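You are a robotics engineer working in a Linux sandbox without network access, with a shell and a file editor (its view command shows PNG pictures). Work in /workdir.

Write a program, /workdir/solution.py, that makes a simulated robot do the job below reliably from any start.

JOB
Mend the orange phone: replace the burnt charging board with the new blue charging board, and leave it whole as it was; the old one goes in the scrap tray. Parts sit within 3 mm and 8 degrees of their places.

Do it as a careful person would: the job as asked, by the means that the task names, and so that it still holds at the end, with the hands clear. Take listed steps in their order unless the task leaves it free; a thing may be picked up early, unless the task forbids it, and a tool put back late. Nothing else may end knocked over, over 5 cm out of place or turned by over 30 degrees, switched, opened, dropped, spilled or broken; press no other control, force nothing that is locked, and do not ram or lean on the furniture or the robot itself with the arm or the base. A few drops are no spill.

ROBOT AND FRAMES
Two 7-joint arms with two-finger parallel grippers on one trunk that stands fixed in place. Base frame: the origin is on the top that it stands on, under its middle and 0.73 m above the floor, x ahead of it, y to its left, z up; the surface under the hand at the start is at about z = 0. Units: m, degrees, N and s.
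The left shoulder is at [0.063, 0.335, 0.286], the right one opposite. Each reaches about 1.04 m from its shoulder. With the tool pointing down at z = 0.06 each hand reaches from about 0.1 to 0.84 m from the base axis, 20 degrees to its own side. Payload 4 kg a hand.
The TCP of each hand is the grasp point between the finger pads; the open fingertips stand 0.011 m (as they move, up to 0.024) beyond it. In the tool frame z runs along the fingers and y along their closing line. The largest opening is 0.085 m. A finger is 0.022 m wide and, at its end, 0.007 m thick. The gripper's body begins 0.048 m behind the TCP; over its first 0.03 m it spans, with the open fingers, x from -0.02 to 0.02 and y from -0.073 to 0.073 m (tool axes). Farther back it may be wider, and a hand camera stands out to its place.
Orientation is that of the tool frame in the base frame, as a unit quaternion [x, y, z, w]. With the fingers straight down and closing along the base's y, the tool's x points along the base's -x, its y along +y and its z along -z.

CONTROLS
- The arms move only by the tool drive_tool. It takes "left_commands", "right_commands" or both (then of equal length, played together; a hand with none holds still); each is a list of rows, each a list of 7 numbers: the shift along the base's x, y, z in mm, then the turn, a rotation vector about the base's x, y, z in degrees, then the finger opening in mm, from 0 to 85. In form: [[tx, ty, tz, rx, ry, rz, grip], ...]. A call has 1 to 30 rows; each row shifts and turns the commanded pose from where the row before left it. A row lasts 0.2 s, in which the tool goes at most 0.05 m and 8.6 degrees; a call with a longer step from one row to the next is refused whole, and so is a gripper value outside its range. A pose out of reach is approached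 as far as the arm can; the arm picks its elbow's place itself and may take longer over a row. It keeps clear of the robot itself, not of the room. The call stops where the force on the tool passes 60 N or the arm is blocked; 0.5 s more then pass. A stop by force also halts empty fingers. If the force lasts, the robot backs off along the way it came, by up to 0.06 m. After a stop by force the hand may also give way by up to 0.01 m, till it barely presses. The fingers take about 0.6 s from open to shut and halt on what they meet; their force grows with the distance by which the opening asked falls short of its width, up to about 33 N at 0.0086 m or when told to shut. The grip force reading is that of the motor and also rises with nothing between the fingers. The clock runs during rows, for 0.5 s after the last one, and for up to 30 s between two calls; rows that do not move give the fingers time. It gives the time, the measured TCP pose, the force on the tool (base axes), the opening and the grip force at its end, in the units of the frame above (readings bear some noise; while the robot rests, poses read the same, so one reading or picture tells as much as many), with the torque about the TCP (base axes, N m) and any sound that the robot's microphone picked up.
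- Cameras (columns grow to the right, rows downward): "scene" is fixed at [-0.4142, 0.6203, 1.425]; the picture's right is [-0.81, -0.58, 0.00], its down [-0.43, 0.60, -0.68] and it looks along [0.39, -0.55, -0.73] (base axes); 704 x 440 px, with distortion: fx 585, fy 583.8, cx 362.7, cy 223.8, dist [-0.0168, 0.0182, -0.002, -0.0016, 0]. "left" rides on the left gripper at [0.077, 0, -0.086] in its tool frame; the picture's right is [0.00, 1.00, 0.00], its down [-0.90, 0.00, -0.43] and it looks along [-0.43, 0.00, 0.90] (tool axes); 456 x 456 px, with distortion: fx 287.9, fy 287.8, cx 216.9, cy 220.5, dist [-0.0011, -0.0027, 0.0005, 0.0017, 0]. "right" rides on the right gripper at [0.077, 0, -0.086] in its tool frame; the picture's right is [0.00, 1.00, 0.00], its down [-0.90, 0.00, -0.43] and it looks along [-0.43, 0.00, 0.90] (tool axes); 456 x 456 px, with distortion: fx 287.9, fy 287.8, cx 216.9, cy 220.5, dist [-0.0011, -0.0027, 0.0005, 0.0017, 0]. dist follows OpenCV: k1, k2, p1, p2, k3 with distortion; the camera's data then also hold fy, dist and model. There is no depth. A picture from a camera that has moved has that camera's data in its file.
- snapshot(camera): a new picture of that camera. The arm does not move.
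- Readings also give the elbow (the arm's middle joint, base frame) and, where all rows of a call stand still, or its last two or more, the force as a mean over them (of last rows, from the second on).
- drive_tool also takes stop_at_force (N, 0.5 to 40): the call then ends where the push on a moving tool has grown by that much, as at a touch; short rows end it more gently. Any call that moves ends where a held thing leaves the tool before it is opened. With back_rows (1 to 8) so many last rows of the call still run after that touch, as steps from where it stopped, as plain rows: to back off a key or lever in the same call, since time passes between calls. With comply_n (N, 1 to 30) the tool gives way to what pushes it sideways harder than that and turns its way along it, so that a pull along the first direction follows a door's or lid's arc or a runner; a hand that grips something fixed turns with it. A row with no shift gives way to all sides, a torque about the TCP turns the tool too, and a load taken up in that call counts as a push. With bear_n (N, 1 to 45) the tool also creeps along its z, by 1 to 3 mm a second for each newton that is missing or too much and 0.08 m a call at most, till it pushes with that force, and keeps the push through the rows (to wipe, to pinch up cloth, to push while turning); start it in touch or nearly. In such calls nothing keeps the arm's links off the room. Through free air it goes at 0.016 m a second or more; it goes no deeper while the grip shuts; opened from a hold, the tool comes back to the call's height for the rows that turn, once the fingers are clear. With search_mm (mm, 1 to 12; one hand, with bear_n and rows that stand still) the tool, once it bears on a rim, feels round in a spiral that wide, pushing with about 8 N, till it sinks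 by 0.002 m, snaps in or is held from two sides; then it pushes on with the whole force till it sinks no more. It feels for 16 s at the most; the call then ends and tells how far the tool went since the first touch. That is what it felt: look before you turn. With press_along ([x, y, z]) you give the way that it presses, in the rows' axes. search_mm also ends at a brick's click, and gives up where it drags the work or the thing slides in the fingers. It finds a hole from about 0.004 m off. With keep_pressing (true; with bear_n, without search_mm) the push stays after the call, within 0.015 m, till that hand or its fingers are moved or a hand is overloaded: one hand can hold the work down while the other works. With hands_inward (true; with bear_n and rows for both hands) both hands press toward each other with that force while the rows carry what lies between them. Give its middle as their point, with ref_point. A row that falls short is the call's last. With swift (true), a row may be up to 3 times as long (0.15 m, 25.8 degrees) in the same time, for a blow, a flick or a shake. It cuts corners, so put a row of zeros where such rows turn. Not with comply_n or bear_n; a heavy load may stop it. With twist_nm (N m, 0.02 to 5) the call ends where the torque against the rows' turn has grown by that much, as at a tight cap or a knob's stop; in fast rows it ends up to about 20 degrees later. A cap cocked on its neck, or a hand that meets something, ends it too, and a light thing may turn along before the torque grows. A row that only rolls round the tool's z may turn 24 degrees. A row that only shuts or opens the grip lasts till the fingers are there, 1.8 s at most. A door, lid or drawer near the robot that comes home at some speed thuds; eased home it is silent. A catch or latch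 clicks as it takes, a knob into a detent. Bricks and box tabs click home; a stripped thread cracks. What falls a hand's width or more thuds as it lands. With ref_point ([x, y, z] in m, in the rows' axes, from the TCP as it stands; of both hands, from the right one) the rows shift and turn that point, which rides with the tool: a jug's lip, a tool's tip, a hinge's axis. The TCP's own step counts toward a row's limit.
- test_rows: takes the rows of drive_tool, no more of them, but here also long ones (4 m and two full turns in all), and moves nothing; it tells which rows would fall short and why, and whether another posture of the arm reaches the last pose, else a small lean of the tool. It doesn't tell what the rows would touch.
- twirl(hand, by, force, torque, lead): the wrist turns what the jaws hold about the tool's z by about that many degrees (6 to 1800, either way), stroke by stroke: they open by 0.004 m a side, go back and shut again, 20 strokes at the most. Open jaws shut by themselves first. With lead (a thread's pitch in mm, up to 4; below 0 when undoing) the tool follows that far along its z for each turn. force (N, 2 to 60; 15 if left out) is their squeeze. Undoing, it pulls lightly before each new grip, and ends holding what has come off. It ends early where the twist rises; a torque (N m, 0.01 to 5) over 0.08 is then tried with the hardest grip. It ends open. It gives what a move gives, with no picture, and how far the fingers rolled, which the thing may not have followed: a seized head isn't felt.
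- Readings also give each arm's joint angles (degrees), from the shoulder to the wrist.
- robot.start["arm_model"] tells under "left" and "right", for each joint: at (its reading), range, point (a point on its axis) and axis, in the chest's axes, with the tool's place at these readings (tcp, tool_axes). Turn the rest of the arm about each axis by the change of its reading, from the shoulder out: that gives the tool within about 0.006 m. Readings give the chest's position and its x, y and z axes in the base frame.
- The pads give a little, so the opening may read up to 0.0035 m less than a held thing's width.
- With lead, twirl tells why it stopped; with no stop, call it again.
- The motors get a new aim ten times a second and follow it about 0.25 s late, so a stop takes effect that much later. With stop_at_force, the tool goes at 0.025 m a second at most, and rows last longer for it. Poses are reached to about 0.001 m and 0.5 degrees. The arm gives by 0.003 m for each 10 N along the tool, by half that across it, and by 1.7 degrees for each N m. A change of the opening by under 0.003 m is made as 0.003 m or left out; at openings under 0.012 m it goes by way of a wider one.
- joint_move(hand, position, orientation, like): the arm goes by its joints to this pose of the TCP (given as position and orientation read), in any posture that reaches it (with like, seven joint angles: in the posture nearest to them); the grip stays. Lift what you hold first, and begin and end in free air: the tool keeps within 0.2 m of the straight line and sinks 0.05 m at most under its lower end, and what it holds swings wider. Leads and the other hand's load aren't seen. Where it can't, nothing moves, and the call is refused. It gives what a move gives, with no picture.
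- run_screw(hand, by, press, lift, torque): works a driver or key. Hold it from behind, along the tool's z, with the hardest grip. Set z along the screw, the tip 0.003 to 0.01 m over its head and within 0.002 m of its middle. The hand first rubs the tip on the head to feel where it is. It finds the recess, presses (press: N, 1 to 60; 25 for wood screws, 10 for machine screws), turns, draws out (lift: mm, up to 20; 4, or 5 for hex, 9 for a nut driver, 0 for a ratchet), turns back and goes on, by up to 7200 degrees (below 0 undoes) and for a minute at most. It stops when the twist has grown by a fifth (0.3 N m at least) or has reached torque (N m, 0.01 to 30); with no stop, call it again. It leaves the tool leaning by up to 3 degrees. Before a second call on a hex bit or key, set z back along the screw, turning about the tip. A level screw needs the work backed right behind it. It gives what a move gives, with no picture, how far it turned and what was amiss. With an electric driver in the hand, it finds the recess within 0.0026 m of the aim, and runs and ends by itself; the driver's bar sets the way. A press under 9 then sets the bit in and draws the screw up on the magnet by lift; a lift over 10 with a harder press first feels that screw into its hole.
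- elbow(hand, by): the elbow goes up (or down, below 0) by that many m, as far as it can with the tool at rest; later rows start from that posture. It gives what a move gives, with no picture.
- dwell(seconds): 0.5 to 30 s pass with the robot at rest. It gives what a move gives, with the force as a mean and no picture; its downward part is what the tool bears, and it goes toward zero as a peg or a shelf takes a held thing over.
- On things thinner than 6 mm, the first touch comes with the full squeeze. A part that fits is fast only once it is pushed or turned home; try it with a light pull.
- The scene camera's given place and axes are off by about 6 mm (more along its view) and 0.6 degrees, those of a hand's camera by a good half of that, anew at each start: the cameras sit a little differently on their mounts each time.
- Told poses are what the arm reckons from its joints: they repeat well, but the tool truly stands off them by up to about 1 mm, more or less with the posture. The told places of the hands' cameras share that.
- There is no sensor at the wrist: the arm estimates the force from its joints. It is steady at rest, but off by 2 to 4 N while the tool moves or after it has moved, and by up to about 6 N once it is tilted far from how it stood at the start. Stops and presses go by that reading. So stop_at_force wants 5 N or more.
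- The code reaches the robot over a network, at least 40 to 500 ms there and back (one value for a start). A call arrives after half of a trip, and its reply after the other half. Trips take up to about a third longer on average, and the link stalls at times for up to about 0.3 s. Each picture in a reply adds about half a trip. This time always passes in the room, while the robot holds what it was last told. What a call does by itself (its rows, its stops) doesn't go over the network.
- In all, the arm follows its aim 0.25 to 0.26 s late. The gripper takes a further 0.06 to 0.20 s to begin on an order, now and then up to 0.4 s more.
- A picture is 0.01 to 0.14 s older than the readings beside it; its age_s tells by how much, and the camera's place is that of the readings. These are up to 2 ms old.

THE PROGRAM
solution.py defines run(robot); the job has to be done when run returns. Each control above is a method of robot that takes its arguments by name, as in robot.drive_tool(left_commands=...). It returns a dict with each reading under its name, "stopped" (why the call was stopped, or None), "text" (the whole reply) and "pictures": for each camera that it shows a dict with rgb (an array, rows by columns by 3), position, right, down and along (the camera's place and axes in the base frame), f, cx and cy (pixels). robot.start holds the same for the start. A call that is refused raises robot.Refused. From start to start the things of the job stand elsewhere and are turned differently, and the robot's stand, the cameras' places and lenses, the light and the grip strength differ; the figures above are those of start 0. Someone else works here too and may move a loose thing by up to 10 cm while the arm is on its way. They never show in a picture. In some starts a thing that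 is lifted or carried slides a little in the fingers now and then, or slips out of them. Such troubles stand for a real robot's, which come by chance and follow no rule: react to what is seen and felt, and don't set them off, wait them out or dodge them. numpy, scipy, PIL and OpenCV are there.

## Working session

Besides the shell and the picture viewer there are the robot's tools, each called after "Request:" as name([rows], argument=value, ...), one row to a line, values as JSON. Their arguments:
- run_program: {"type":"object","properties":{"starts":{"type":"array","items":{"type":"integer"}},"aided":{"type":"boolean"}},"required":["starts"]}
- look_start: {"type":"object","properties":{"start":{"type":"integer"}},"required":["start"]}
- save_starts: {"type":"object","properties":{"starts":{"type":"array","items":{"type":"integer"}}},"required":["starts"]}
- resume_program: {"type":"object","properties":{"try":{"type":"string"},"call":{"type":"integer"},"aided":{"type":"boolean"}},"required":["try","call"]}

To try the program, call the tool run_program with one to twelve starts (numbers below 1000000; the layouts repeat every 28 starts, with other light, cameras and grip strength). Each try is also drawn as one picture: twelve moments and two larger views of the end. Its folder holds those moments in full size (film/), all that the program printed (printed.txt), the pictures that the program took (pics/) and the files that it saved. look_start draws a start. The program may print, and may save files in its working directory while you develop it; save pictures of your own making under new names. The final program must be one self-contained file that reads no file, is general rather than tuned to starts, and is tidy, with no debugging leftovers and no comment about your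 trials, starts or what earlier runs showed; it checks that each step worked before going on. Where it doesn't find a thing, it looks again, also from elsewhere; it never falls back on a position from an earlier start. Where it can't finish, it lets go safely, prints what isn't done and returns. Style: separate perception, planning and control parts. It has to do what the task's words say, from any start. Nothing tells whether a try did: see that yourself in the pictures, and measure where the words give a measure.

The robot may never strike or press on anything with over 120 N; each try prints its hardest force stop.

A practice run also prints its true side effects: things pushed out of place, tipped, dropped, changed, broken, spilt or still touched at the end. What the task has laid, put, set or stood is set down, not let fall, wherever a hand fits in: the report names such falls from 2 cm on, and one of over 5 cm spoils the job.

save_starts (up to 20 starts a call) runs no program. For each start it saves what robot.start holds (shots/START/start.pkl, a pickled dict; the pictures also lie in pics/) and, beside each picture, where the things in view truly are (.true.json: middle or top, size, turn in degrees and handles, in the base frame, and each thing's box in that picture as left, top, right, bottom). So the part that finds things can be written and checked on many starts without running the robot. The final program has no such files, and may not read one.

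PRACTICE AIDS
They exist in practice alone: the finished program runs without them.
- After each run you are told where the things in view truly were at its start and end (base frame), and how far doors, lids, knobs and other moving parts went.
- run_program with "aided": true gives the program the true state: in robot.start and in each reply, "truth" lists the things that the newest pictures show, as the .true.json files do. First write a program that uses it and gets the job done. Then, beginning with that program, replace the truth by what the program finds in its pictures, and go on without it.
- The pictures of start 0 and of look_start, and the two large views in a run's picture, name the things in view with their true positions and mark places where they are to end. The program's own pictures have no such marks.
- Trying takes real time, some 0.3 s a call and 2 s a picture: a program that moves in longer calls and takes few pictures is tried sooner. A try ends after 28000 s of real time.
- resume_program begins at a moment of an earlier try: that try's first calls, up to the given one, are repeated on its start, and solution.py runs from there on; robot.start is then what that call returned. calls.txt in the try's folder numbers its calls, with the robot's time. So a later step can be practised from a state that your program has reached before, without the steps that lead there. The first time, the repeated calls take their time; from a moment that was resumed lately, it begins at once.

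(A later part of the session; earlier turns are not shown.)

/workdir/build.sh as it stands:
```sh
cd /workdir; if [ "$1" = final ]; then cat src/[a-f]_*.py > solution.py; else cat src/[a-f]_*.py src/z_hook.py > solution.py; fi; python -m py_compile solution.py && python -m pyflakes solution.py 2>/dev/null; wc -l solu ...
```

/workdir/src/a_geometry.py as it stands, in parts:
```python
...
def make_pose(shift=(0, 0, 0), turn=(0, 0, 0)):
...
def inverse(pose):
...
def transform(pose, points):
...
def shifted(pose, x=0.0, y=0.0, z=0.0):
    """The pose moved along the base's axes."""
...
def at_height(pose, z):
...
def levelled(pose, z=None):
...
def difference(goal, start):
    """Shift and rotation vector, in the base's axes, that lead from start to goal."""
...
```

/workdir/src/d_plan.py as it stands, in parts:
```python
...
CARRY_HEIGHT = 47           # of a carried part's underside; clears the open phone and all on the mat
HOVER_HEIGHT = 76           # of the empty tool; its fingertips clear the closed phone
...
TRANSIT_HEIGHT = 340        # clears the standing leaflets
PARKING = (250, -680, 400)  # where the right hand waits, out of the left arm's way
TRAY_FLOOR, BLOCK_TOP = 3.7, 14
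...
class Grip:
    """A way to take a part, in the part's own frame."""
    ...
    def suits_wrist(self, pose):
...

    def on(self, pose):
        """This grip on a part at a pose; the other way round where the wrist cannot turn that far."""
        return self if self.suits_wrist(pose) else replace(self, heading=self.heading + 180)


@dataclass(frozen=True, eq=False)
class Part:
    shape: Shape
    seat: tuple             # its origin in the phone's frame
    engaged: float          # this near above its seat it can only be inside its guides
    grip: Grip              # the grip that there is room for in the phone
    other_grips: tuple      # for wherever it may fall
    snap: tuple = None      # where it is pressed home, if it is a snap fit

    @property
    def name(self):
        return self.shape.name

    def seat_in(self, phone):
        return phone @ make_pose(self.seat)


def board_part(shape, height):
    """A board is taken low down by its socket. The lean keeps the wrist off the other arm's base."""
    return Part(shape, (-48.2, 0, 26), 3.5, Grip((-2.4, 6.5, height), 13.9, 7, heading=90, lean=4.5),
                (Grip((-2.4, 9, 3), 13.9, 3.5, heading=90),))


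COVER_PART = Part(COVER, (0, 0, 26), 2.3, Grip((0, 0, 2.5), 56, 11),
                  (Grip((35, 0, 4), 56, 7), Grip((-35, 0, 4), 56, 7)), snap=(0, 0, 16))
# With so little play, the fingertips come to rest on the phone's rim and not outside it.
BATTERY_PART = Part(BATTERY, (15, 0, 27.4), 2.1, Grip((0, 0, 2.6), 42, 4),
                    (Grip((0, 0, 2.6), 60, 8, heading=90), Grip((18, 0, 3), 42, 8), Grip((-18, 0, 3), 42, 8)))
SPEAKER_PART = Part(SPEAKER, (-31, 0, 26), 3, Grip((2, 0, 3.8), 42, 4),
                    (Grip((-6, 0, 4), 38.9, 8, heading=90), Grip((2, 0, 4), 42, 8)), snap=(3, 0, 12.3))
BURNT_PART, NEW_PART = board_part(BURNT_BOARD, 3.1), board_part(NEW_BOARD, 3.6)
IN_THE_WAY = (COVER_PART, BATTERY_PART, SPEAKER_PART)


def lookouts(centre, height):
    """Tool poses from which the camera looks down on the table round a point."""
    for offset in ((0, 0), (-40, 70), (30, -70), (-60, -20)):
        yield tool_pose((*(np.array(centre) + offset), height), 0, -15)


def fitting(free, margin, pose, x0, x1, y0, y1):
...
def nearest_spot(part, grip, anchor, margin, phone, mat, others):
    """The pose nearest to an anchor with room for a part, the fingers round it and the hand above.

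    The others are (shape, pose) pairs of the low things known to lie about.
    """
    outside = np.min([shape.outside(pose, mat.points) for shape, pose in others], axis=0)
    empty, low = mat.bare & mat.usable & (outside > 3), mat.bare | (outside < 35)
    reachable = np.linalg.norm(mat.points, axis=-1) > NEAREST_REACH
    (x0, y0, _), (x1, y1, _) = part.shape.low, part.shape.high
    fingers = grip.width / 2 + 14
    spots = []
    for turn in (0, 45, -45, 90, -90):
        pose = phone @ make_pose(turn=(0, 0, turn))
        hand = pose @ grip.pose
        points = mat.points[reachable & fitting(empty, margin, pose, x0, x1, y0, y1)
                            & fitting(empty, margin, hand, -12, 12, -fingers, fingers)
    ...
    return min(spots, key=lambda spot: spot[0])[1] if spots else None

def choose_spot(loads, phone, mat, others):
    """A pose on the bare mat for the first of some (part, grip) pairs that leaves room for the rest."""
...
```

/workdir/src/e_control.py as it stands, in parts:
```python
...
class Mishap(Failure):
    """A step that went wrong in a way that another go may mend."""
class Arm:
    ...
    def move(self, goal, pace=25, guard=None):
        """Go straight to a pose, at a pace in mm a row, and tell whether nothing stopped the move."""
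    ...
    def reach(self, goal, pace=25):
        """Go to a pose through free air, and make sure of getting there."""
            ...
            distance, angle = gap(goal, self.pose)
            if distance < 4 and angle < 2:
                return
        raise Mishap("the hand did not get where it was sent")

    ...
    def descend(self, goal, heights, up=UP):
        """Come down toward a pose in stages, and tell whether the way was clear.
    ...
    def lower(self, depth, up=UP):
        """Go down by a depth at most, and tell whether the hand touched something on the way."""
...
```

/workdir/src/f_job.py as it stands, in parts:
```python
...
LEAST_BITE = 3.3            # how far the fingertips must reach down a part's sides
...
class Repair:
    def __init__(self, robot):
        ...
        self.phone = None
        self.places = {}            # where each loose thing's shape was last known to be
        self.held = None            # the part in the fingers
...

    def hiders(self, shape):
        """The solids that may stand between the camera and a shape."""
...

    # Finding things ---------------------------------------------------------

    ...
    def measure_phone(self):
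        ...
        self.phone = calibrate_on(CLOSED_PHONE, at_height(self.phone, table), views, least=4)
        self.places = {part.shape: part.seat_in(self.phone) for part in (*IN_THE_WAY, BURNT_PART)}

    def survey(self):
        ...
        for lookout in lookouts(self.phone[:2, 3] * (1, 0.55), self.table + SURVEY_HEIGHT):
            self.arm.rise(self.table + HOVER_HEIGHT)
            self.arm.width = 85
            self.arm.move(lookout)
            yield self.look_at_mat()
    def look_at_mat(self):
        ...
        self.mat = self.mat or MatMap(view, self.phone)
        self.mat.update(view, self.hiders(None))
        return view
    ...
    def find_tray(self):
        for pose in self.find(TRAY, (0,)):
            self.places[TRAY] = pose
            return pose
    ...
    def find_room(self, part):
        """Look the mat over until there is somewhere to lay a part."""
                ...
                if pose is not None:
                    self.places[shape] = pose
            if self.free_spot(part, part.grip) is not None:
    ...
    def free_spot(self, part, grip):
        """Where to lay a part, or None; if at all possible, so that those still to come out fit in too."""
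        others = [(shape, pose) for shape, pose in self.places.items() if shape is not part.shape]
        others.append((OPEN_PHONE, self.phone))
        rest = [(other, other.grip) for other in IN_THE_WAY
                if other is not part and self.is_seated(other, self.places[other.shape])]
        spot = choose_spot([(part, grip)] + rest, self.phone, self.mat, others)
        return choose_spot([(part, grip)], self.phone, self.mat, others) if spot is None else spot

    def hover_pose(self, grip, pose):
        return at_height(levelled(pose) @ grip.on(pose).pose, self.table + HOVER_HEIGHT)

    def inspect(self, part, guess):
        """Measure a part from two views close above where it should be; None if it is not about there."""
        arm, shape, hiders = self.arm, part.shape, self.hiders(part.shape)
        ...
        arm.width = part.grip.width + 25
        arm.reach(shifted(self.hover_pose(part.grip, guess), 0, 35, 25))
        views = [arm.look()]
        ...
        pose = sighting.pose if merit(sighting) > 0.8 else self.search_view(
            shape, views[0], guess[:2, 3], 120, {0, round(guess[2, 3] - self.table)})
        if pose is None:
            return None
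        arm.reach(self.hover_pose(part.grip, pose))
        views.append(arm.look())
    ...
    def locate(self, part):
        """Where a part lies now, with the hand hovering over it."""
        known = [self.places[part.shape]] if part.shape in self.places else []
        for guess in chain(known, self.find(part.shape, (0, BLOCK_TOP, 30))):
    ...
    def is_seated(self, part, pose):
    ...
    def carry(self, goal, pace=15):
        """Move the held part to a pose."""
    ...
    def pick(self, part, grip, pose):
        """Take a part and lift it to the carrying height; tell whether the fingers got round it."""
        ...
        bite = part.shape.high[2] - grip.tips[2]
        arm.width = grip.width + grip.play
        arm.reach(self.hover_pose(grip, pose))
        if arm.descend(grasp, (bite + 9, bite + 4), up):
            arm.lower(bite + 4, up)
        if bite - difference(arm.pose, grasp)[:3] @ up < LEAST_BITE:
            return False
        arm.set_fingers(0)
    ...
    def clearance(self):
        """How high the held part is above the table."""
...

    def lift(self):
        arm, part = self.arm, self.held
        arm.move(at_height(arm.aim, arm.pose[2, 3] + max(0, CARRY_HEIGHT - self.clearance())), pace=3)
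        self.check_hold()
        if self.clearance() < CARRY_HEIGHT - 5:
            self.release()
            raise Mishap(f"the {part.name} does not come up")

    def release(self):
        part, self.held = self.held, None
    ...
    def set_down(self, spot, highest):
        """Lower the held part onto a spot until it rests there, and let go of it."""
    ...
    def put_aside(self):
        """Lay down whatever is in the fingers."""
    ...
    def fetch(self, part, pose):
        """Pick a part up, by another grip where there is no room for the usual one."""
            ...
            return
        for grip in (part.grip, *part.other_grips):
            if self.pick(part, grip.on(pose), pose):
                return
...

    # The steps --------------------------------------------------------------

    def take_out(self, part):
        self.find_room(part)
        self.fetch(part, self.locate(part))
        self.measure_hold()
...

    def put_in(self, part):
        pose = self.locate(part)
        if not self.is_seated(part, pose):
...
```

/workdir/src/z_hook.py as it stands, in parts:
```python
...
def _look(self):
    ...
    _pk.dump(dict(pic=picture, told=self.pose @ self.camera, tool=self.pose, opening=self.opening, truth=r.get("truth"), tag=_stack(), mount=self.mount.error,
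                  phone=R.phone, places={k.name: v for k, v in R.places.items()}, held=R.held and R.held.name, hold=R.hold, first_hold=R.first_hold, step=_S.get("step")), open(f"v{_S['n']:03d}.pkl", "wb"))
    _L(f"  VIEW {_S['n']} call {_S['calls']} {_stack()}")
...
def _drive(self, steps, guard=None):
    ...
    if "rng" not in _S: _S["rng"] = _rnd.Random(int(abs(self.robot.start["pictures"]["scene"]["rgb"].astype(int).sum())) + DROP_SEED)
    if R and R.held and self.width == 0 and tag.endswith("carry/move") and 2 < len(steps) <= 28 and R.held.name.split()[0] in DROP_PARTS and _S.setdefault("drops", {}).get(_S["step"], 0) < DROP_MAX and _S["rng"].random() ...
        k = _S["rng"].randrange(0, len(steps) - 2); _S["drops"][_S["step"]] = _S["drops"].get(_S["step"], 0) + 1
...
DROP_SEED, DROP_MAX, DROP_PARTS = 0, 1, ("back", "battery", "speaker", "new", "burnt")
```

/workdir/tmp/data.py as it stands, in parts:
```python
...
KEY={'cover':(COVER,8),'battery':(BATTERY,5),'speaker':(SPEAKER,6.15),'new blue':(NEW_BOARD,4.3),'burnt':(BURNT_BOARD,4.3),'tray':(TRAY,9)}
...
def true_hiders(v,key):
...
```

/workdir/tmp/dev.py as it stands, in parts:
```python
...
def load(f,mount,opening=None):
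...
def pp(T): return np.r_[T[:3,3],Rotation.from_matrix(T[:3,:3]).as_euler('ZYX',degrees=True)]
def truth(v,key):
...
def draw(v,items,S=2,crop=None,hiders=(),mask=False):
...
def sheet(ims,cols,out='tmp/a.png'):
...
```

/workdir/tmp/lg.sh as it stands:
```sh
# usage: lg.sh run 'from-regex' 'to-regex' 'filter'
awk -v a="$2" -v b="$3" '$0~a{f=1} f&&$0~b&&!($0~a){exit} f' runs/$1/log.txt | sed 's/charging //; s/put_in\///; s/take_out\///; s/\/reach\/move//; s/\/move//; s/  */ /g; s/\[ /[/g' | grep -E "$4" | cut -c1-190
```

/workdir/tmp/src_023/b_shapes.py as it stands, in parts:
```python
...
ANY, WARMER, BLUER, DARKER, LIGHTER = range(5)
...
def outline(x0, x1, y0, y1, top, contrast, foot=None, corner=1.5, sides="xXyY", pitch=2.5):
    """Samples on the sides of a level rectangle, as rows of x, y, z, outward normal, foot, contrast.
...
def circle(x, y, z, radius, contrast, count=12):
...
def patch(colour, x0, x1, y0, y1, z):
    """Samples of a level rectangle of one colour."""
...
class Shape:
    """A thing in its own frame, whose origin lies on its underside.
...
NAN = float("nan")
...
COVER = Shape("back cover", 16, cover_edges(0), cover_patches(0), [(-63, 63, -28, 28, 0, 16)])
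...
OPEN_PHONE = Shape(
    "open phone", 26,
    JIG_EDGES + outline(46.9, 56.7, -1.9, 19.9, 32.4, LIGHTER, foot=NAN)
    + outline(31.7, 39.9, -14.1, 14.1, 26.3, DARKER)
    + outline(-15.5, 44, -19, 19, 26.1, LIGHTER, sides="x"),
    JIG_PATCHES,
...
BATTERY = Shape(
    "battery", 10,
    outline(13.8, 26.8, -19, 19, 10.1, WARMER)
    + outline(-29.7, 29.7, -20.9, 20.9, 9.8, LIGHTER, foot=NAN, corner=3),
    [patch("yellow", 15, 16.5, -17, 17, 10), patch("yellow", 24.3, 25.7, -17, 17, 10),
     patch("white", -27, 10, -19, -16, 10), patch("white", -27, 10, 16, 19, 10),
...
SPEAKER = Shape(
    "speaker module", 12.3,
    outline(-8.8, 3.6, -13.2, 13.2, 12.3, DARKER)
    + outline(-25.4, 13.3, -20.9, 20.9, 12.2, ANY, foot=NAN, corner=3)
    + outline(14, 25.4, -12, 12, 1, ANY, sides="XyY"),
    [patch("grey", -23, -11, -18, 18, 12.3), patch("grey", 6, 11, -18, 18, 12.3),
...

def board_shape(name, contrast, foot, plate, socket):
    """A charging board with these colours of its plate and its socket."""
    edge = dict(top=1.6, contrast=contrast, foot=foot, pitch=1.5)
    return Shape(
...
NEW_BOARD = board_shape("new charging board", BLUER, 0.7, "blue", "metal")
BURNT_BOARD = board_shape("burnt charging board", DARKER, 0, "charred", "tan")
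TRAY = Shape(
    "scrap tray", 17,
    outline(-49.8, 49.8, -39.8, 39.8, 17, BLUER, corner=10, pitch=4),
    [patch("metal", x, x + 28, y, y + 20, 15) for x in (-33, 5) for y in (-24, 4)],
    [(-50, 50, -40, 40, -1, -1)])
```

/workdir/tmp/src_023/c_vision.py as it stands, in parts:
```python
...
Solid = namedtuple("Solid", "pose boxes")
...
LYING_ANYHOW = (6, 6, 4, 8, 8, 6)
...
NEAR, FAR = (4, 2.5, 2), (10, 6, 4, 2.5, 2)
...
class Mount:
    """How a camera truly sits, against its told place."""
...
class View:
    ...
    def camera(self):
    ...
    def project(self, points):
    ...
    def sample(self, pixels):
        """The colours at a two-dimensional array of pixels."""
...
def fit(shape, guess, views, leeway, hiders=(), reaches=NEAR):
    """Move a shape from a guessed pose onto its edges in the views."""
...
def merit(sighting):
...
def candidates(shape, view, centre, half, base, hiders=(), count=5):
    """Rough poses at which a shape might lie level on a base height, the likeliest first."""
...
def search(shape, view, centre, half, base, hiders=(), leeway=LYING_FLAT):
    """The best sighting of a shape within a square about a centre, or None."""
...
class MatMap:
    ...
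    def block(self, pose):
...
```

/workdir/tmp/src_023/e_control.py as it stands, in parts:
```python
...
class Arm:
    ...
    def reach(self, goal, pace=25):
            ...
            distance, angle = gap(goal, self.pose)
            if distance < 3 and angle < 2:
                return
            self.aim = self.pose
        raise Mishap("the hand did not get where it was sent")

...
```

```bash
cd /workdir && python tmp/slides.py 'runs/026_*'; python tmp/drops.py 'runs/026_*' -a; sh tmp/lg.sh 026_start51 "STEP put_in speaker" "STEP xx" "pick|carry|FAIL|>>|reach" | cut -c1-220 | head -50
```

```text
026_start29  back: 0.0 batt:-0.0 spea:-0.9 burn:-0.5 new: 0.7 spea: 1.3 batt: 0.3 back: 7.8
026_start43  back:-0.1 batt:-0.3 spea:-1.1 burn:-0.2 new: 0.5 spea: 1.4 put_ battery:DROP@7s batt:-8.0 back: 1.2
026_start45  back:-0.2 batt: 0.3 spea:-0.2 burn: 0.4 new: 0.6 spea: 1.1 batt: 0.1 back: 7.0
026_start51  back: 0.2 batt: 0.0 spea:-0.2 burn: 0.1 new: 0.8 put_ speaker:DROP@5s
026_start60  back:-0.0 batt:-0.1 spea: 0.5 burn: 1.1 new: 0.2 spea: 1.3 batt: 0.4 back: 1.3
026_start61  back:-0.2 batt: 3.6 spea: 0.0 burn: 0.3 new: 0.9 spea: 1.2 batt: 0.2 back: 1.4
026_start62  back:-0.3 batt: 0.0 spea: 0.0 burn:-0.0 new: 1.6 spea: 0.6 batt: 0.2 back: 1.1
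026_start63  back:-0.2 batt: 0.1 spea: 5.2 burn: 0.8 new: 0.7 spea: 1.8 put_ battery:DROP@4s batt: 0.5 back: 1.3
026_start64  back:-0.0 batt:-0.3 spea: 5.5 burn:-0.3 new: 0.8 spea: 1.1 put_ battery:DROP@4s batt: 0.8 back: 1.1
026_start65  back:-0.3 batt:-0.4 spea: 3.3 burn: 0.8 new: 0.4 spea: 1.8 batt: 0.8 back: 1.8
026_start66  back:-0.2 batt:-0.1 spea:-1.2 burn: 0.1 new: 0.8 spea: 3.5 batt: 0.3 back: 1.3
026_start67  back: 0.7 batt: 0.2 spea:-0.2 burn:-0.5 new: 0.5 spea: 1.3 batt: 0.5 back: 1.6
026_start43 42 battery ([0.187, -0.163, 0.015], -86.0, 20, [0.0, 0.029]) fails 0 +
026_start51 37 speaker ([0.088, -0.129, 0.006], -89.0, 180, [0.0, 0.012]) fails 11 
026_start63 43 battery ([0.134, -0.178, 0.005], -89.0, 0, [0.0, 0.01]) fails 0 +
026_start64 43 battery ([0.111, -0.102, 0.005], -88.0, 0, [0.0, 0.01]) fails 0 +
 >> inspect ('speaker module', ([119.78, -100.85, -0.47, -0.26, -0.01, 0. ]), 'seat', ([-44.82, 173.88, -26. , -0.07, 0.01, 0.01]))
 134 t248 fetch/pick p[121.6 -100.2 75. ] h-0.1 F[-0.8 0.8 1.7] o46.0 
 135 t251 fetch/pick/descend p[122. -99.8 43.1] h-0.1 F[-0.8 0.1 1.7] o46.0 
 136 t252 fetch/pick/descend p[121.5 -101.3 38. ] h-0.1 F[-1.3 0.6 2. ] o46.0 
 137 t255 fetch/pick/lower p[121.8 -101.2 25.3] h-0.1 F[-1.3 1. 1.9] o46.0 
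 138 t257 fetch/pick/set_fingers/rest p[121.6 -100.9 25.5] h-0.1 F[-1.4 0.2 1.1] o42.0 
 139 t261 fetch/pick/lift p[121.3 -101. 71.7] h-0.1 F[-0.6 1.2 1.1] o42.0 
 >> pick ('speaker module', True, (2, 0, 3.8), 0)
 140 t262 insert/carry p[135.7 -157.8 71.9] h-0.1 F[-1. 1.2 1.5] o0.0 stopped in row 5 (left hand): the held thing left the tool; the commanded pose is now the measured one 
 141 t264 insert/carry/check_hold/rest p[136. -157.9 71.9] h-0.1 F[-1.5 0.8 1.5] o0.0 
 !! FAIL put_in the speaker module slipped out of the fingers
 >> search_view ('speaker module', None)
 >> inspect ('speaker module', None, 'seat', None)
 >> search_view ('speaker module', None)
 >> search_view ('speaker module', ([86.23, -129.18, 1.27, -178.57, -15.36, 4.43]))
 >> search_view ('speaker module', None)
 >> inspect ('speaker module', None, 'seat', None)
 >> search_view ('speaker module', None)
 >> search_view ('speaker module', ([86.61, -128.76, 1.25, -179.96, -14.19, -2. ]))
 >> search_view ('speaker module', None)
 >> inspect ('speaker module', None, 'seat', None)
 !! FAIL put_in the speaker module is nowhere to be seen
 >> search_view ('speaker module', None)
 >> inspect ('speaker module', None, 'seat', None)
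 >> search_view ('speaker module', ([84.81, -128.52, -1.68, -179.69, -18.63, -1.57]))
 >> search_view ('speaker module', None)
 >> inspect ('speaker module', None, 'seat', None)
 >> search_view ('speaker module', ([86.03, -129.42, 1.43, -178.56, -15.53, 3.63]))
 >> search_view ('speaker module', None)
 >> inspect ('speaker module', None, 'seat', None)
 >> search_view ('speaker module', None)
 >> search_view ('speaker module', ([86.38, -128.38, 0.67, 179.92, -15.26, -3.05]))
 >> search_view ('speaker module', None)
 >> inspect ('speaker module', None, 'seat', None)
 !! FAIL put_in the speaker module is nowhere to be seen
 >> search_view ('speaker module', None)
 >> inspect ('speaker module', None, 'seat', None)
 >> search_view ('speaker module', ([85.18, -128.22, -1.4 , -179.49, -18.26, -2.11]))
 >> search_view ('speaker module', None)
 >> inspect ('speaker module', None, 'seat', None)
 >> search_view ('speaker module', ([85.55, -129.24, 1.28, -178.87, -17.11, 3.15]))
 >> search_view ('speaker module', None)
 >> inspect ('speaker module', None, 'seat', None)
 >> search_view ('speaker module', None)
 >> search_view ('speaker module', ([86.47, -128.06, 1.82, -179.65, -15.22, -3.47]))
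 >> search_view ('speaker module', None)
 >> inspect ('speaker module', None, 'seat', None)
 !! FAIL put_in the speaker module is nowhere to be seen
 >> search_view ('speaker module', None)
 >> inspect ('speaker module', None, 'seat', None)
```

View /workdir/tmp/a.png

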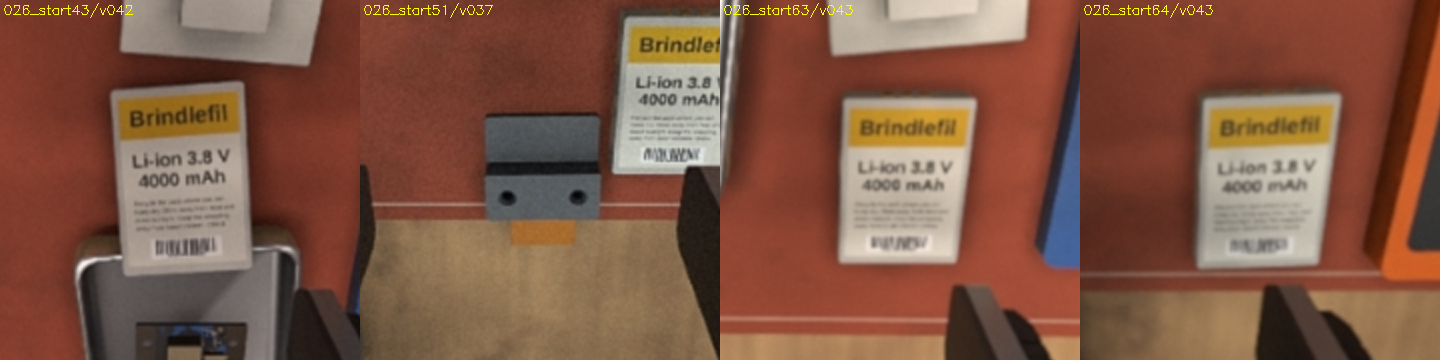

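```bash
cd /workdir && grep -B4 "did not get" runs/026_start51/log.txt | sed 's/  */ /g' | cut -c1-330 | head -14; grep -B4 "did not get" runs/025_start57/log.txt | sed 's/  */ /g' | cut -c1-330 | head -8; python - <<'E'
exec(open('tmp/data.py').read())
ims=[]
for d,ns in (('026_start51',(37,39,41)),('025_start59',(34,35,36))):
    for n in ns:
        v=load(f'runs/{d}/v{n:03d}.pkl',Mount()); v.mount.error=v.d['mount']; t=truth(v,'speaker')
        if t is None: continue
        print(d,n,t,v.camera[:3,3]); ims.append(draw(v,[],S=4,crop=(*v.project(t[:3]),55)))
sheet(ims,3)
E
```

```text
 merit 0.81 1.00 search_view
 >> search_view ('speaker module', ([ 85.82, -129.17, 0.86, -178.63, -16.57, 2.47]))
 227 t711 put_in/locate/inspect/reach/move p[ 84.4 -97.9 102.3] h1.6 F[-0.7 0. 1.4] o67.2 
 228 t712 put_in/locate/inspect/reach/move p[ 84.5 -97.9 102.5] h1.6 F[-0.9 0. 1.3] o67.2 
 !! FAIL inspect the hand did not get where it was sent
--
 >> inspect ('speaker module', None, 'seat', None)
 !! FAIL put_in the speaker module is nowhere to be seen
 245 t795 put_in/locate/inspect/reach/move p[ 135.9 -126.6 102.2] h0.0 F[-0.4 -0.6 1.7] o67.2 
 246 t796 put_in/locate/inspect/reach/move p[ 135.9 -126.6 102.3] h0.0 F[-0.2 -0.7 1.8] o67.2 
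 !! FAIL inspect the hand did not get where it was sent
 247 t797 put_in/locate/inspect/reach/move p[ 135.9 -126.5 102.3] h0.0 F[-0.2 -0.7 1.6] o67.2 
 248 t798 put_in/locate/inspect/reach/move p[ 135.9 -126.5 102.3] h0.0 F[-0.2 -0.6 1.8] o67.2 
 !! FAIL inspect the hand did not get where it was sent
 >> search_view ('new charging board', ([ 152.66, -213.79, 0.91, 170.72, 2.92, 1.62]))
 217 t447 put_in/fetch/locate/inspect/reach/move/move p[ 152.1 -194.8 86.9] h-8.9 F[ 0.8 -0.9 1.2] o38.7 
 218 t451 put_in/fetch/locate/inspect/reach/move p[ 153.5 -219.2 76.7] h-90.0 F[-0.3 -1.2 0.7] o38.7 ['left hand out of reach, approached as far as the arm can: row 12 (row 12: the arm would meet the other arm; short by 0.003 m and 8.0 degrees)']
 219 t452 put_in/fetch/locate/inspect/reach/move p[ 153.4 -219.2 76.7] h-90.0 F[-0.4 -1.1 0.8] o38.7 ['left hand out of reach, approached as far as the arm can: row 1 (row 1: the arm would meet the other arm; short by 0.002 m and 4.0 degrees)']
 !! FAIL inspect the hand did not get where it was sent
--
 >> search_view ('new charging board', ([ 152.81, -212.72, 2.68, 170.74, 6.21, 1.01]))
 241 t491 put_in/fetch/locate/inspect/reach/move/move p[ 153.1 -195.5 87.9] h-8.8 F[ 0.6 -0.8 0.7] o38.7 
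026_start51 37 [  88. -129.    6.  -89.] [ 210.27 -122.64  186.18]
026_start51 39 [  88. -129.    6.  -89.] [205.43 -81.81 351.31]
026_start51 41 [  88. -129.    6.  -89.] [ 275.3  -220.99  351.42]
025_start59 34 [ 204. -189.    6.  141.] [ 281.38 -167.65  187.37]
025_start59 35 [ 204. -189.    6.  141.] [ 248.73 -153.9   354.06]
025_start59 36 [ 204. -189.    6.  141.] [259.16 -92.2  188.  ]
```

View /workdir/tmp/a.png

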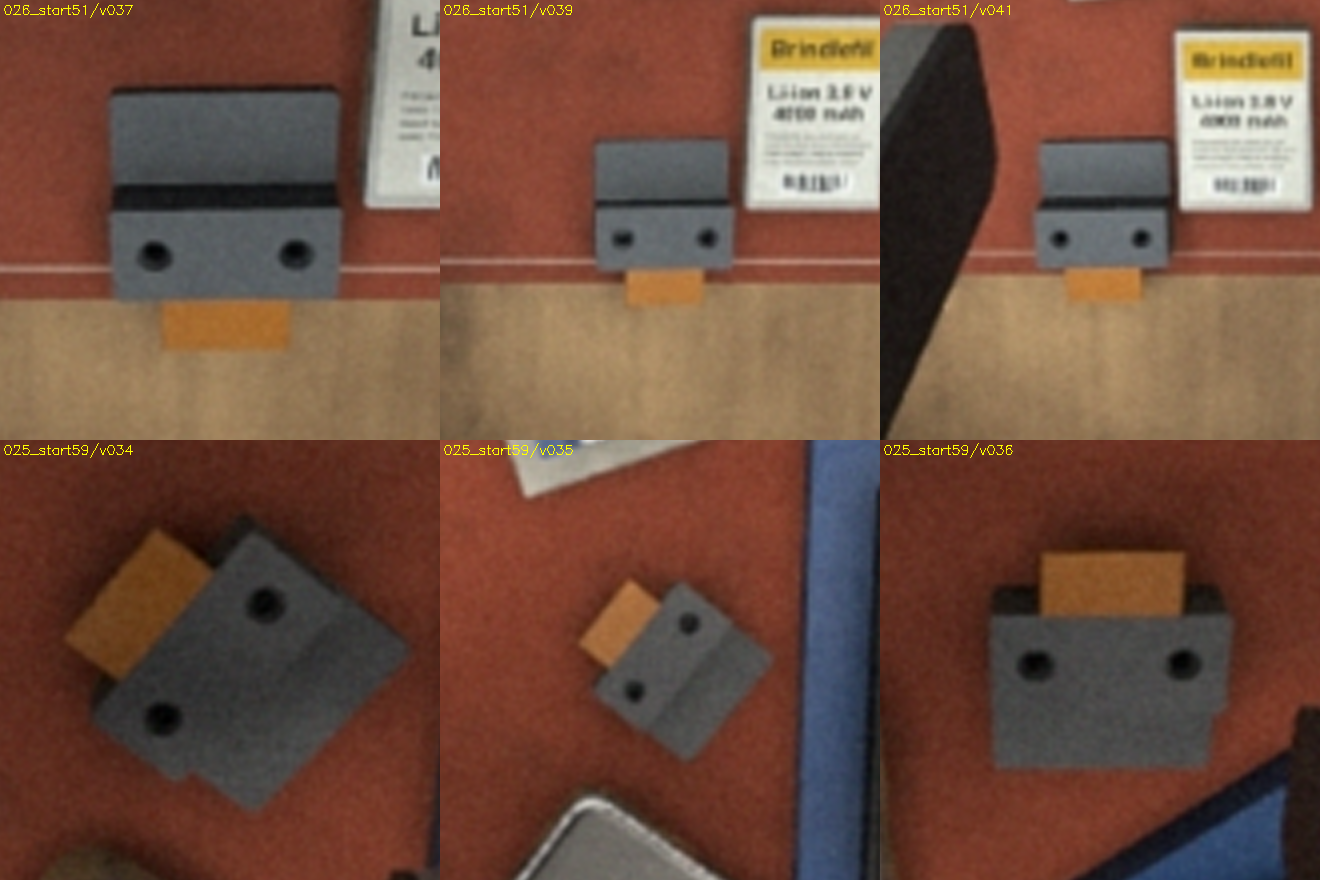

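```bash
cd /workdir && grep -n -A3 -E "out of reach|fell short|stopped in row [0-9]+ \(" runs/026_start51/log.txt | sed 's/  */ /g' | cut -c1-360 | head -24; grep -E "find/survey/move" runs/026_start51/log.txt | sed 's/  */ /g' | cut -c1-130 | awk 'NR%4==1' | head -12
```

```text
3: 2 t4 find_phone/move p[ 276.8 -618.9 399.2] h-180.1 F[-0.6 0. 1. ] o85.2 ['right hand out of reach, approached as far as the arm can: row 11 (row 11: joint 6, 7 at its end (1 is at the shoulder); short by 0.019 m and 0.0 degrees)']
4- merit 0.95 0.88 find_phone
5- 3 t7 find_phone/rise/reach/move p[452. -84.3 359.2] h-180.0 F[-1.6 -0.1 1.5] o85.2 
6- 4 t11 find_phone/move/move p[ 324.9 -118.1 350.3] h-90.0 F[-0.3 0.7 1.3] o85.2 
--
215: 140 t262 put_in/insert/carry/move p[ 135.7 -157.8 71.9] h-0.1 F[-1. 1.2 1.5] o0.0 stopped in row 5 (left hand): the held thing left the tool; the commanded pose is now the measured one 
216- 141 t264 put_in/insert/carry/check_hold/rest p[ 136. -157.9 71.9] h-0.1 F[-1.5 0.8 1.5] o0.0 
217- !! FAIL put_in the speaker module slipped out of the fingers
218- 142 t265 put_in/locate/inspect/rise/reach/move p[ 135.9 -157.7 75.5] h-0.1 F[-1.1 0.3 0.2] o0.0 
 87 t165 scrap/find_tray/find/survey/move p[ 195.4 -150.5 250.9] h0.0 F[-2. -0.4 2. ] o85.2 
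 151 t306 put_in/locate/find/survey/move p[ 225.5 -221.8 249.5] h0.1 F[-2. -0.9 1.6] o85.2 
 167 t389 put_in/locate/find/survey/move p[ 225.4 -222.2 250. ] h0.0 F[-2.3 -0.7 0.6] o85.2 
 183 t471 put_in/locate/find/survey/move p[ 225.9 -222.2 250.5] h0.1 F[-1.8 -0.8 1.7] o85.2 
 199 t553 put_in/locate/find/survey/move p[ 225.6 -222.9 250.6] h0.0 F[-3. -1.1 1.8] o85.2 
 215 t639 put_in/locate/find/survey/move p[ 225.6 -224.3 251. ] h0.1 F[-3.5 -0.7 1. ] o85.2 
 233 t719 put_in/locate/find/survey/move p[ 195.9 -155.1 251.2] h0.3 F[-2.7 -0.7 0.5] o85.2 
```

```bash
cd /workdir && python - <<'E'
exec(open('tmp/data.py').read())
# measure the underside features from the saved views
for d,n,yaw in (('026_start51',37,None),('025_start59',36,None),('025_start59',34,None)):
    v=load(f'runs/{d}/v{n:03d}.pkl',Mount()); v.mount.error=v.d['mount']; t=truth(v,'speaker'); tb=v.d['phone'][2,3]
    S=Shape("s",12.3,outline(-7,13.3,-20.9,20.9,12.2,ANY,foot=NAN,corner=3)+outline(-25.4,-9,-20.9,20.9,2.3,ANY,foot=NAN,corner=3,sides="xyY")+outline(14,25.4,-12,12,12.2,WARMER,sides="XyY")+circle(5,-13,12.3,3,DARKER,8)+circle(5,13,12.3,3,DARKER,8),
      [patch("grey",-5,11,-7,7,12.3),patch("grey",-23,-15,-18,18,2.3),patch("amber",16,24,-10,10,12.3)],[(-7,13.4,-21,21,0,12.3),(-25.5,-7,-21,21,0,2.3),(13.4,25.6,-12.2,12.2,11.7,12.3)])
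    s=search(S,v,t[:2],40,tb); print(d,n,t,pp(s.pose),s.score,s.seen)
    g=np.arange(-30,30,0.1); P=np.stack(np.broadcast_arrays(g[:,None],g,12.3),-1); im=v.sample(v.project(transform(s.pose,P)))[...,::-1].clip(0,255).astype(np.uint8).copy()
    for k in range(0,600,50): cv2.line(im,(k,0),(k,599),(0,200,0) if k!=300 else (0,255,255),1); cv2.line(im,(0,k),(599,k),(0,200,0) if k!=300 else (0,255,255),1)
    globals().setdefault('ims',[]).append(cv2.resize(im,None,fx=.75,fy=.75,interpolation=cv2.INTER_AREA))
sheet(ims,3)
E
```

```text
026_start51 37 [  88. -129.    6.  -89.] [  87.91 -128.93   -0.42 -179.36    0.     -0.  ] 0.872571626319093 1.0
025_start59 36 [ 204. -189.    6.  141.] [ 203.72 -190.43   -0.09   51.75   -0.01   -0.01] 0.7549934439964593 0.989247311827957
025_start59 34 [ 204. -189.    6.  141.] [ 204.22 -189.18   -0.09   51.04    0.03    0.  ] 0.7457093584993975 1.0
```

View /workdir/tmp/a.png

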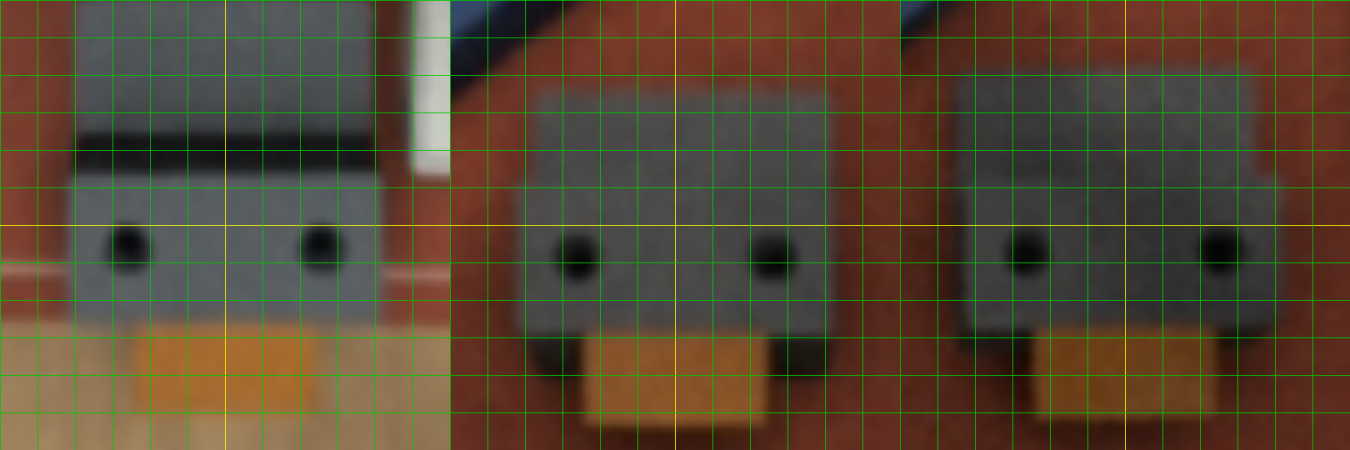

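```bash
cd /workdir && python - <<'E'
def sub(path, old, new):
    s=open(path).read(); assert s.count(old)==1,(path,old,s.count(old)); open(path,'w').write(s.replace(old,new))
sub('src/b_shapes.py','''

def board_shape(''','''
OVERTURNED_SPEAKER = Shape(
    SPEAKER.name, 12.3,
    outline(-7, 13.3, -20.9, 20.9, 12.2, ANY, foot=NAN, corner=3, sides="XyY")
    + outline(-25.4, -9, -20.9, 20.9, 2.3, ANY, foot=0, corner=3, sides="xyY")
    + outline(14, 25.4, -12, 12, 12.2, WARMER, sides="XyY")
    + circle(3.3, -13, 12.3, 2.8, DARKER) + circle(3.3, 13, 12.3, 2.8, DARKER),
    [patch("grey", -5, 11, -7, 7, 12.3), patch("grey", -23, -15, -18, 18, 2.3),
     patch("amber", 16, 24, -10, 10, 12.3)],
    [(-7, 13.4, -21, 21, 0, 12.3), (-25.5, -7, -21, 21, 0, 2.3), (13.4, 25.6, -12.2, 12.2, 11.7, 12.3)])


def board_shape(''')
E
cat > tmp/lean.py <<'E'
exec(open('tmp/data.py').read())
LEANS=[(a*x,a*y,0) for a in (22,42) for x,y in ((1,0),(-1,0),(0,1),(0,-1))]
def lean(shape,view,centre,half,base,hiders):
    face=make_pose((0,0,shape.face))
    c=candidates(shape,view,centre,half,base,hiders,count=3)
    ss=[fit(shape,p@face@make_pose(turn=l)@inverse(face),[view],(6,6,6,10,10,8),hiders,FAR[1:]) for p in c for l in LEANS]
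    return c,sorted(ss,key=merit)[::-1]
d,key=sys.argv[1:3]
for n in map(int,sys.argv[3:]):
    v=load(f'runs/{d}/v{n:03d}.pkl',Mount()); v.mount.error=v.d['mount']; v.phone=v.d['phone']; t=truth(v,key); tb=v.phone[2,3]; shape=KEY[key][0]
    if t is None: continue
    H=true_hiders(v,key); print(n,t,v.camera[:3,3])
    for base in (0,14):
        t0=time.time(); s=search(shape,v,t[:2],100,tb+base,H,LYING_ANYHOW); t1=time.time(); c,ss=lean(shape,v,t[:2],100,tb+base,H)
        print('   ',base,'level',s and (pp(s.pose).round(),round(merit(s),2)),f'{t1-t0:.1f}s {time.time()-t1:.1f}s', 'cands',[pp(p)[[0,1,3]].round().astype(int).tolist() for p in c[::2]], [(pp(s.pose).round().astype(int).tolist(),round(float(merit(s)),2)) for s in ss[:2]])
E
python tmp/lean.py 025_start58 burnt 39 40 41 42 43 | sed 's/array//g; s/np.float64//g; s/  */ /g'
```

```text
39 [ 158. -228. 17. -90.] [ 172.92 -100.31 180.84]
 0 level (([ 63., -162., -0., -0., -5., 0.]), (0.26)) 0.5s 0.9s cands [[256, -113, -90], [62, -161, 0], [39, -173, 90]] [([255, -115, 5, -86, -56, -4], 0.26), ([257, -116, -1, 90, 54, -1], 0.25)]
 14 level (([ 161., -225., 16., 8., -11., -3.]), (0.53)) 0.6s 1.0s cands [[160, -225, 5], [273, -128, 180], [156, -197, -175]] [([158, -230, 13, 3, -1, -37], 0.62), ([158, -229, 14, 4, -1, -38], 0.61)]
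40 [ 158. -228. 17. -90.] [ 243.38 -152.06 352.12]
 0 level (([ 62., -185., 2., -1., 21., 3.]), (0.42)) 1.0s 1.4s cands [[37, -173, 95], [37, -148, 90], [62, -187, 0]] [([61, -181, -1, -3, 22, 32], 0.47), ([62, -185, 1, -1, 22, 11], 0.43)]
 14 level (([ 34., -273., 13., 95., -7., -8.]), (0.46)) 1.2s 1.5s cands [[39, -148, -90], [45, -149, 90], [69, -185, 0]] [([69, -185, 16, 0, 24, 4], 0.43), ([69, -185, 16, 0, 26, 4], 0.43)]
41 [ 158. -228. 17. -90.] [204.18 -81.44 351.82]
 0 level (([ 62., -134., 1., 0., 18., -0.]), (0.46)) 0.9s 1.3s cands [[36, -148, -90], [62, -134, 0], [38, -160, 85]] [([61, -137, -1, 1, 19, -44], 0.48), ([62, -134, 1, 0, 19, -4], 0.46)]
 14 level (([ 67., -131., 14., -0., 19., 4.]), (0.47)) 1.0s 1.5s cands [[39, -145, -90], [65, -342, 150], [67, -132, 0]] [([66, -135, 12, 0, 20, -47], 0.49), ([66, -132, 13, 0, 22, 2], 0.47)]
42 [ 158. -228. 17. -90.] [ 273.77 -221.98 351.82]
 0 level (([ 37., -278., -3., -76., 7., 5.]), (0.48)) 1.2s 1.7s cands [[36, -276, -80], [36, -288, 90], [49, -276, -85]] [([46, -272, 3, 91, 4, -48], 0.56), ([34, -279, -1, -81, -14, 23], 0.55)]
 14 level (([ 35., -278., 13., -76., -3., -3.]), (0.51)) 1.5s 1.9s cands [[37, -276, -80], [45, -275, -75], [36, -152, 90]] [([49, -275, 12, -83, -9, 40], 0.57), ([41, -277, 10, -80, -10, 23], 0.54)]
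43 [ 158. -228. 17. -90.] [ 183.58 -172.05 351.92]
 0 level (([ 61., -186., 0., -0., 12., 2.]), (0.43)) 1.0s 1.4s cands [[36, -278, -85], [36, -148, 85], [49, -279, -90]] [([50, -282, 6, 76, -41, 19], 0.55), ([36, -278, -2, 107, 2, -44], 0.5)]
 14 level (([ 53., -284., 16., 91., 1., 5.]), (0.57)) 1.2s 1.6s cands [[39, -276, -70], [38, -149, -90], [65, -186, 0]] [([39, -277, 13, -63, -7, 33], 0.59), ([40, -276, 14, -61, -5, 34], 0.59)]
```

```bash
cd /workdir && python - <<'E'
import re
def sub(path, old, new, n=1):
    s=open(path).read(); assert s.count(old)==n,(path,old,s.count(old)); open(path,'w').write(s.replace(old,new))
def between(path, a, b, new):
    s=open(path).read(); i=s.index(a); j=s.index(b,i) if b else len(s); open(path,'w').write(s[:i]+new+s[j:])
s=open('src/b_shapes.py').read().rstrip('\n')
open('src/b_shapes.py','w').write(s+'''

LOOSE_THINGS = {shape.name: shape for shape in (COVER, BATTERY, SPEAKER, NEW_BOARD, BURNT_BOARD, TRAY)}


''')
p='src/d_plan.py'
sub(p,'PARKING = (250, -680, 400)','PARKING = (280, -600, 400)')
between(p,'''
    def on(self, pose)''','@dataclass(frozen=True, eq=False)','\n\n')
between(p,'''    snap: tuple = None''','def board_part','''    snap: tuple = None      # where it is pressed home, if it is a snap fit
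    turns: tuple = (0, 45, -45, 90, -90)    # how it may lie on the mat, against the phone

    @property
    def name(self):
        return self.shape.name

    def seat_in(self, phone):
        return phone @ make_pose(self.seat)

    def grips_on(self, pose):
        """The grips, either way round, that the wrist can turn to; the usual one first."""
        grips = [replace(grip, heading=grip.heading + turn)
                 for turn in (0, 180) for grip in (self.grip, *self.other_grips)]
        return [grip for grip in grips if grip.suits_wrist(pose)]


''')
sub(p,'''IN_THE_WAY = (COVER_PART, BATTERY_PART, SPEAKER_PART)
''','''IN_THE_WAY = (COVER_PART, BATTERY_PART, SPEAKER_PART)

# The speaker module is chunky enough to roll over if it falls. Taken at a slant and stood on its
# thin end, it tips back the right way up; it is laid so that the wrist then leans into open space.
OVERTURNED_PART = replace(SPEAKER_PART, shape=OVERTURNED_SPEAKER, turns=(-90, -65, -115),
                          grip=Grip((3, 0, 2), 42, 8), other_grips=(Grip((9, 0, 3), 42, 4), Grip((-3, 0, 3), 42, 4)))
SLANTED_GRIP = Grip((-3, 0, 7.3), 42, 10, lean=35)
ON_END = make_pose((27, 0, 0), (0, -92, 0))
''')
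sub(p,'for turn in (0, 45, -45, 90, -90):','for turn in part.turns:')

sub('src/e_control.py','''            if distance < 4 and angle < 2:
                return
''','''            if distance < 3 and angle < 2:
                return
            self.aim = self.pose
''')

f='src/f_job.py'
s=open(f).read()
s=s.replace('self.places[part.shape]','self.places[part.name]').replace('self.places[other.shape]','self.places[other.name]').replace('self.places[shape]','self.places[shape.name]').replace('self.places[TRAY]','self.places[TRAY.name]').replace('part.shape in self.places','part.name in self.places').replace('{part.shape: part.seat_in','{part.name: part.seat_in')
open(f,'w').write(s)
sub(f,"where each loose thing's shape was last known to be","where each loose thing was last known to be, by its name")
between(f,'    def hiders','    # Finding things','''    def others(self, name):
        """The phone and every known loose thing but one, as (shape, pose) pairs."""
        places = dict(self.places)
        if self.held:
            places[self.held.name] = self.arm.pose @ self.hold
        things = [(LOOSE_THINGS[other], pose) for other, pose in places.items()] + [(OPEN_PHONE, self.phone)]
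        return [(shape, pose) for shape, pose in things if shape.name != name]

    def hiders(self, shape=None):
        """The solids that may stand between the camera and a shape."""
        return [Solid(pose, other.boxes) for other, pose in self.others(shape and shape.name)]

''')
sub(f,'self.hiders(None)','self.hiders()')
between(f,'''        others = [(shape, pose) for shape, pose in self.places''','    def inspect','''        rest = [(other, other.grip) for other in IN_THE_WAY
                if other.name != part.name and self.is_seated(other, self.places[other.name])]
        scene = self.phone, self.mat, self.others(part.name)
        spot = choose_spot([(part, grip)] + rest, *scene)
        return choose_spot([(part, grip)], *scene) if spot is None else spot

    def hover_pose(self, grip, pose):
        return at_height(levelled(pose) @ grip.pose, self.table + HOVER_HEIGHT)

''')
sub(f,'arm.reach(shifted(self.hover_pose(part.grip, guess), 0, 35, 25))','arm.move(shifted(self.hover_pose(part.grips_on(guess)[0], guess), 0, 35, 25))')
sub(f,'arm.reach(self.hover_pose(part.grip, pose))','arm.move(self.hover_pose(part.grips_on(pose)[0], pose))')
sub(f,'{0, round(guess[2, 3] - self.table)})','{0, BLOCK_TOP, round(guess[2, 3] - self.table)})')
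sub(f,'''        arm.reach(self.hover_pose(grip, pose))
        if arm.descend(grasp, (bite + 9, bite + 4), up):
            arm.lower(bite + 4, up)
        if bite - difference(arm.pose, grasp)[:3] @ up < LEAST_BITE:
''','''        if arm.move(self.hover_pose(grip, pose)) and arm.descend(grasp, (bite + 9, bite + 4), up):
            arm.lower(bite + 4, up)
        if bite - difference(arm.pose, grasp)[:3] @ up < LEAST_BITE:
''')
sub(f,'''        arm.width = grip.width + grip.play
''','''        arm.rise(self.table + HOVER_HEIGHT)
        arm.width = grip.width + grip.play
''')
between(f,'    def lift(','    def release','''    def lift(self):
        rise = CARRY_HEIGHT - self.clearance()
        if rise > 1:
            self.carry(shifted(self.arm.pose @ self.hold, z=rise), pace=3)

''')
between(f,'''        for grip in (part.grip, *part.other_grips):
            if self.pick''','    # The steps','''        for grip in part.grips_on(pose):
            if self.pick(part, grip, pose):
                return
            pose = self.locate(part)
        raise Mishap(f"the fingers cannot get round the {part.name}")

    def turn_over(self, part):
        """Take an overturned part to a free spot, stand it on end there, and let it tip over."""
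        self.fetch(part, self.locate(part))
        self.put_aside()
        pose = self.locate(part)
        if not self.pick(part, SLANTED_GRIP, pose):
            self.mat.block(pose)
            raise Mishap(f"there is no room to turn the {part.name} over")
        self.set_down(pose @ ON_END, highest=3)
        self.places[part.name] = pose @ make_pose(turn=(0, 0, 180))

    def locate_upright(self, part):
        try:
            return self.locate(part)
        except Mishap:
            if part is not SPEAKER_PART:
                raise
        self.turn_over(OVERTURNED_PART)
        return self.locate(part)

''')
sub(f,'''        self.find_room(part)
        self.fetch(part, self.locate(part))''','''        self.find_room(part)
        self.fetch(part, self.locate_upright(part))''')
sub(f,'''    def put_in(self, part):
        pose = self.locate(part)''','''    def put_in(self, part):
        pose = self.locate_upright(part)''')
sub('src/z_hook.py','places={k.name: v for k, v in R.places.items()}','places=dict(R.places)')
sub('src/z_hook.py','tag.endswith("carry/move") and','tag.endswith("carry/move") and "lift" not in tag and "turn_over" not in tag and')
s=open('src/z_hook.py').read()
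s=re.sub(r'DROP_CHANCE = .*','DROP_CHANCE = 0.9',s,1); s=re.sub(r'DROP_SEED, DROP_MAX, DROP_PARTS = .*','DROP_SEED, DROP_MAX, DROP_PARTS = 0, 3, ("speaker",)',s)
open('src/z_hook.py','w').write(s)
E
grep -n "places\[" src/f_job.py | cut -c1-140; sh build.sh
```

```text
47:            places[self.held.name] = self.arm.pose @ self.hold
125:            self.places[TRAY.name] = pose
135:                    self.places[shape.name] = pose
143:                if other.name != part.name and self.is_seated(other, self.places[other.name])]
169:        self.places[shape.name] = pose
174:        known = [self.places[part.name]] if part.name in self.places else []
193:            self.places[part.name] = levelled(arm.pose @ self.hold, self.table)
252:        self.places[part.name] = self.arm.pose @ self.hold
344:        self.places[part.name] = pose @ make_pose(turn=(0, 0, 180))
366:        tray, pose = self.find_tray(), self.places[part.name]
388:        self.places[part.name] = part.seat_in(self.phone)
1363 solution.py<stdin>:141: DeprecationWarning: 'count' is passed as positional argument
```

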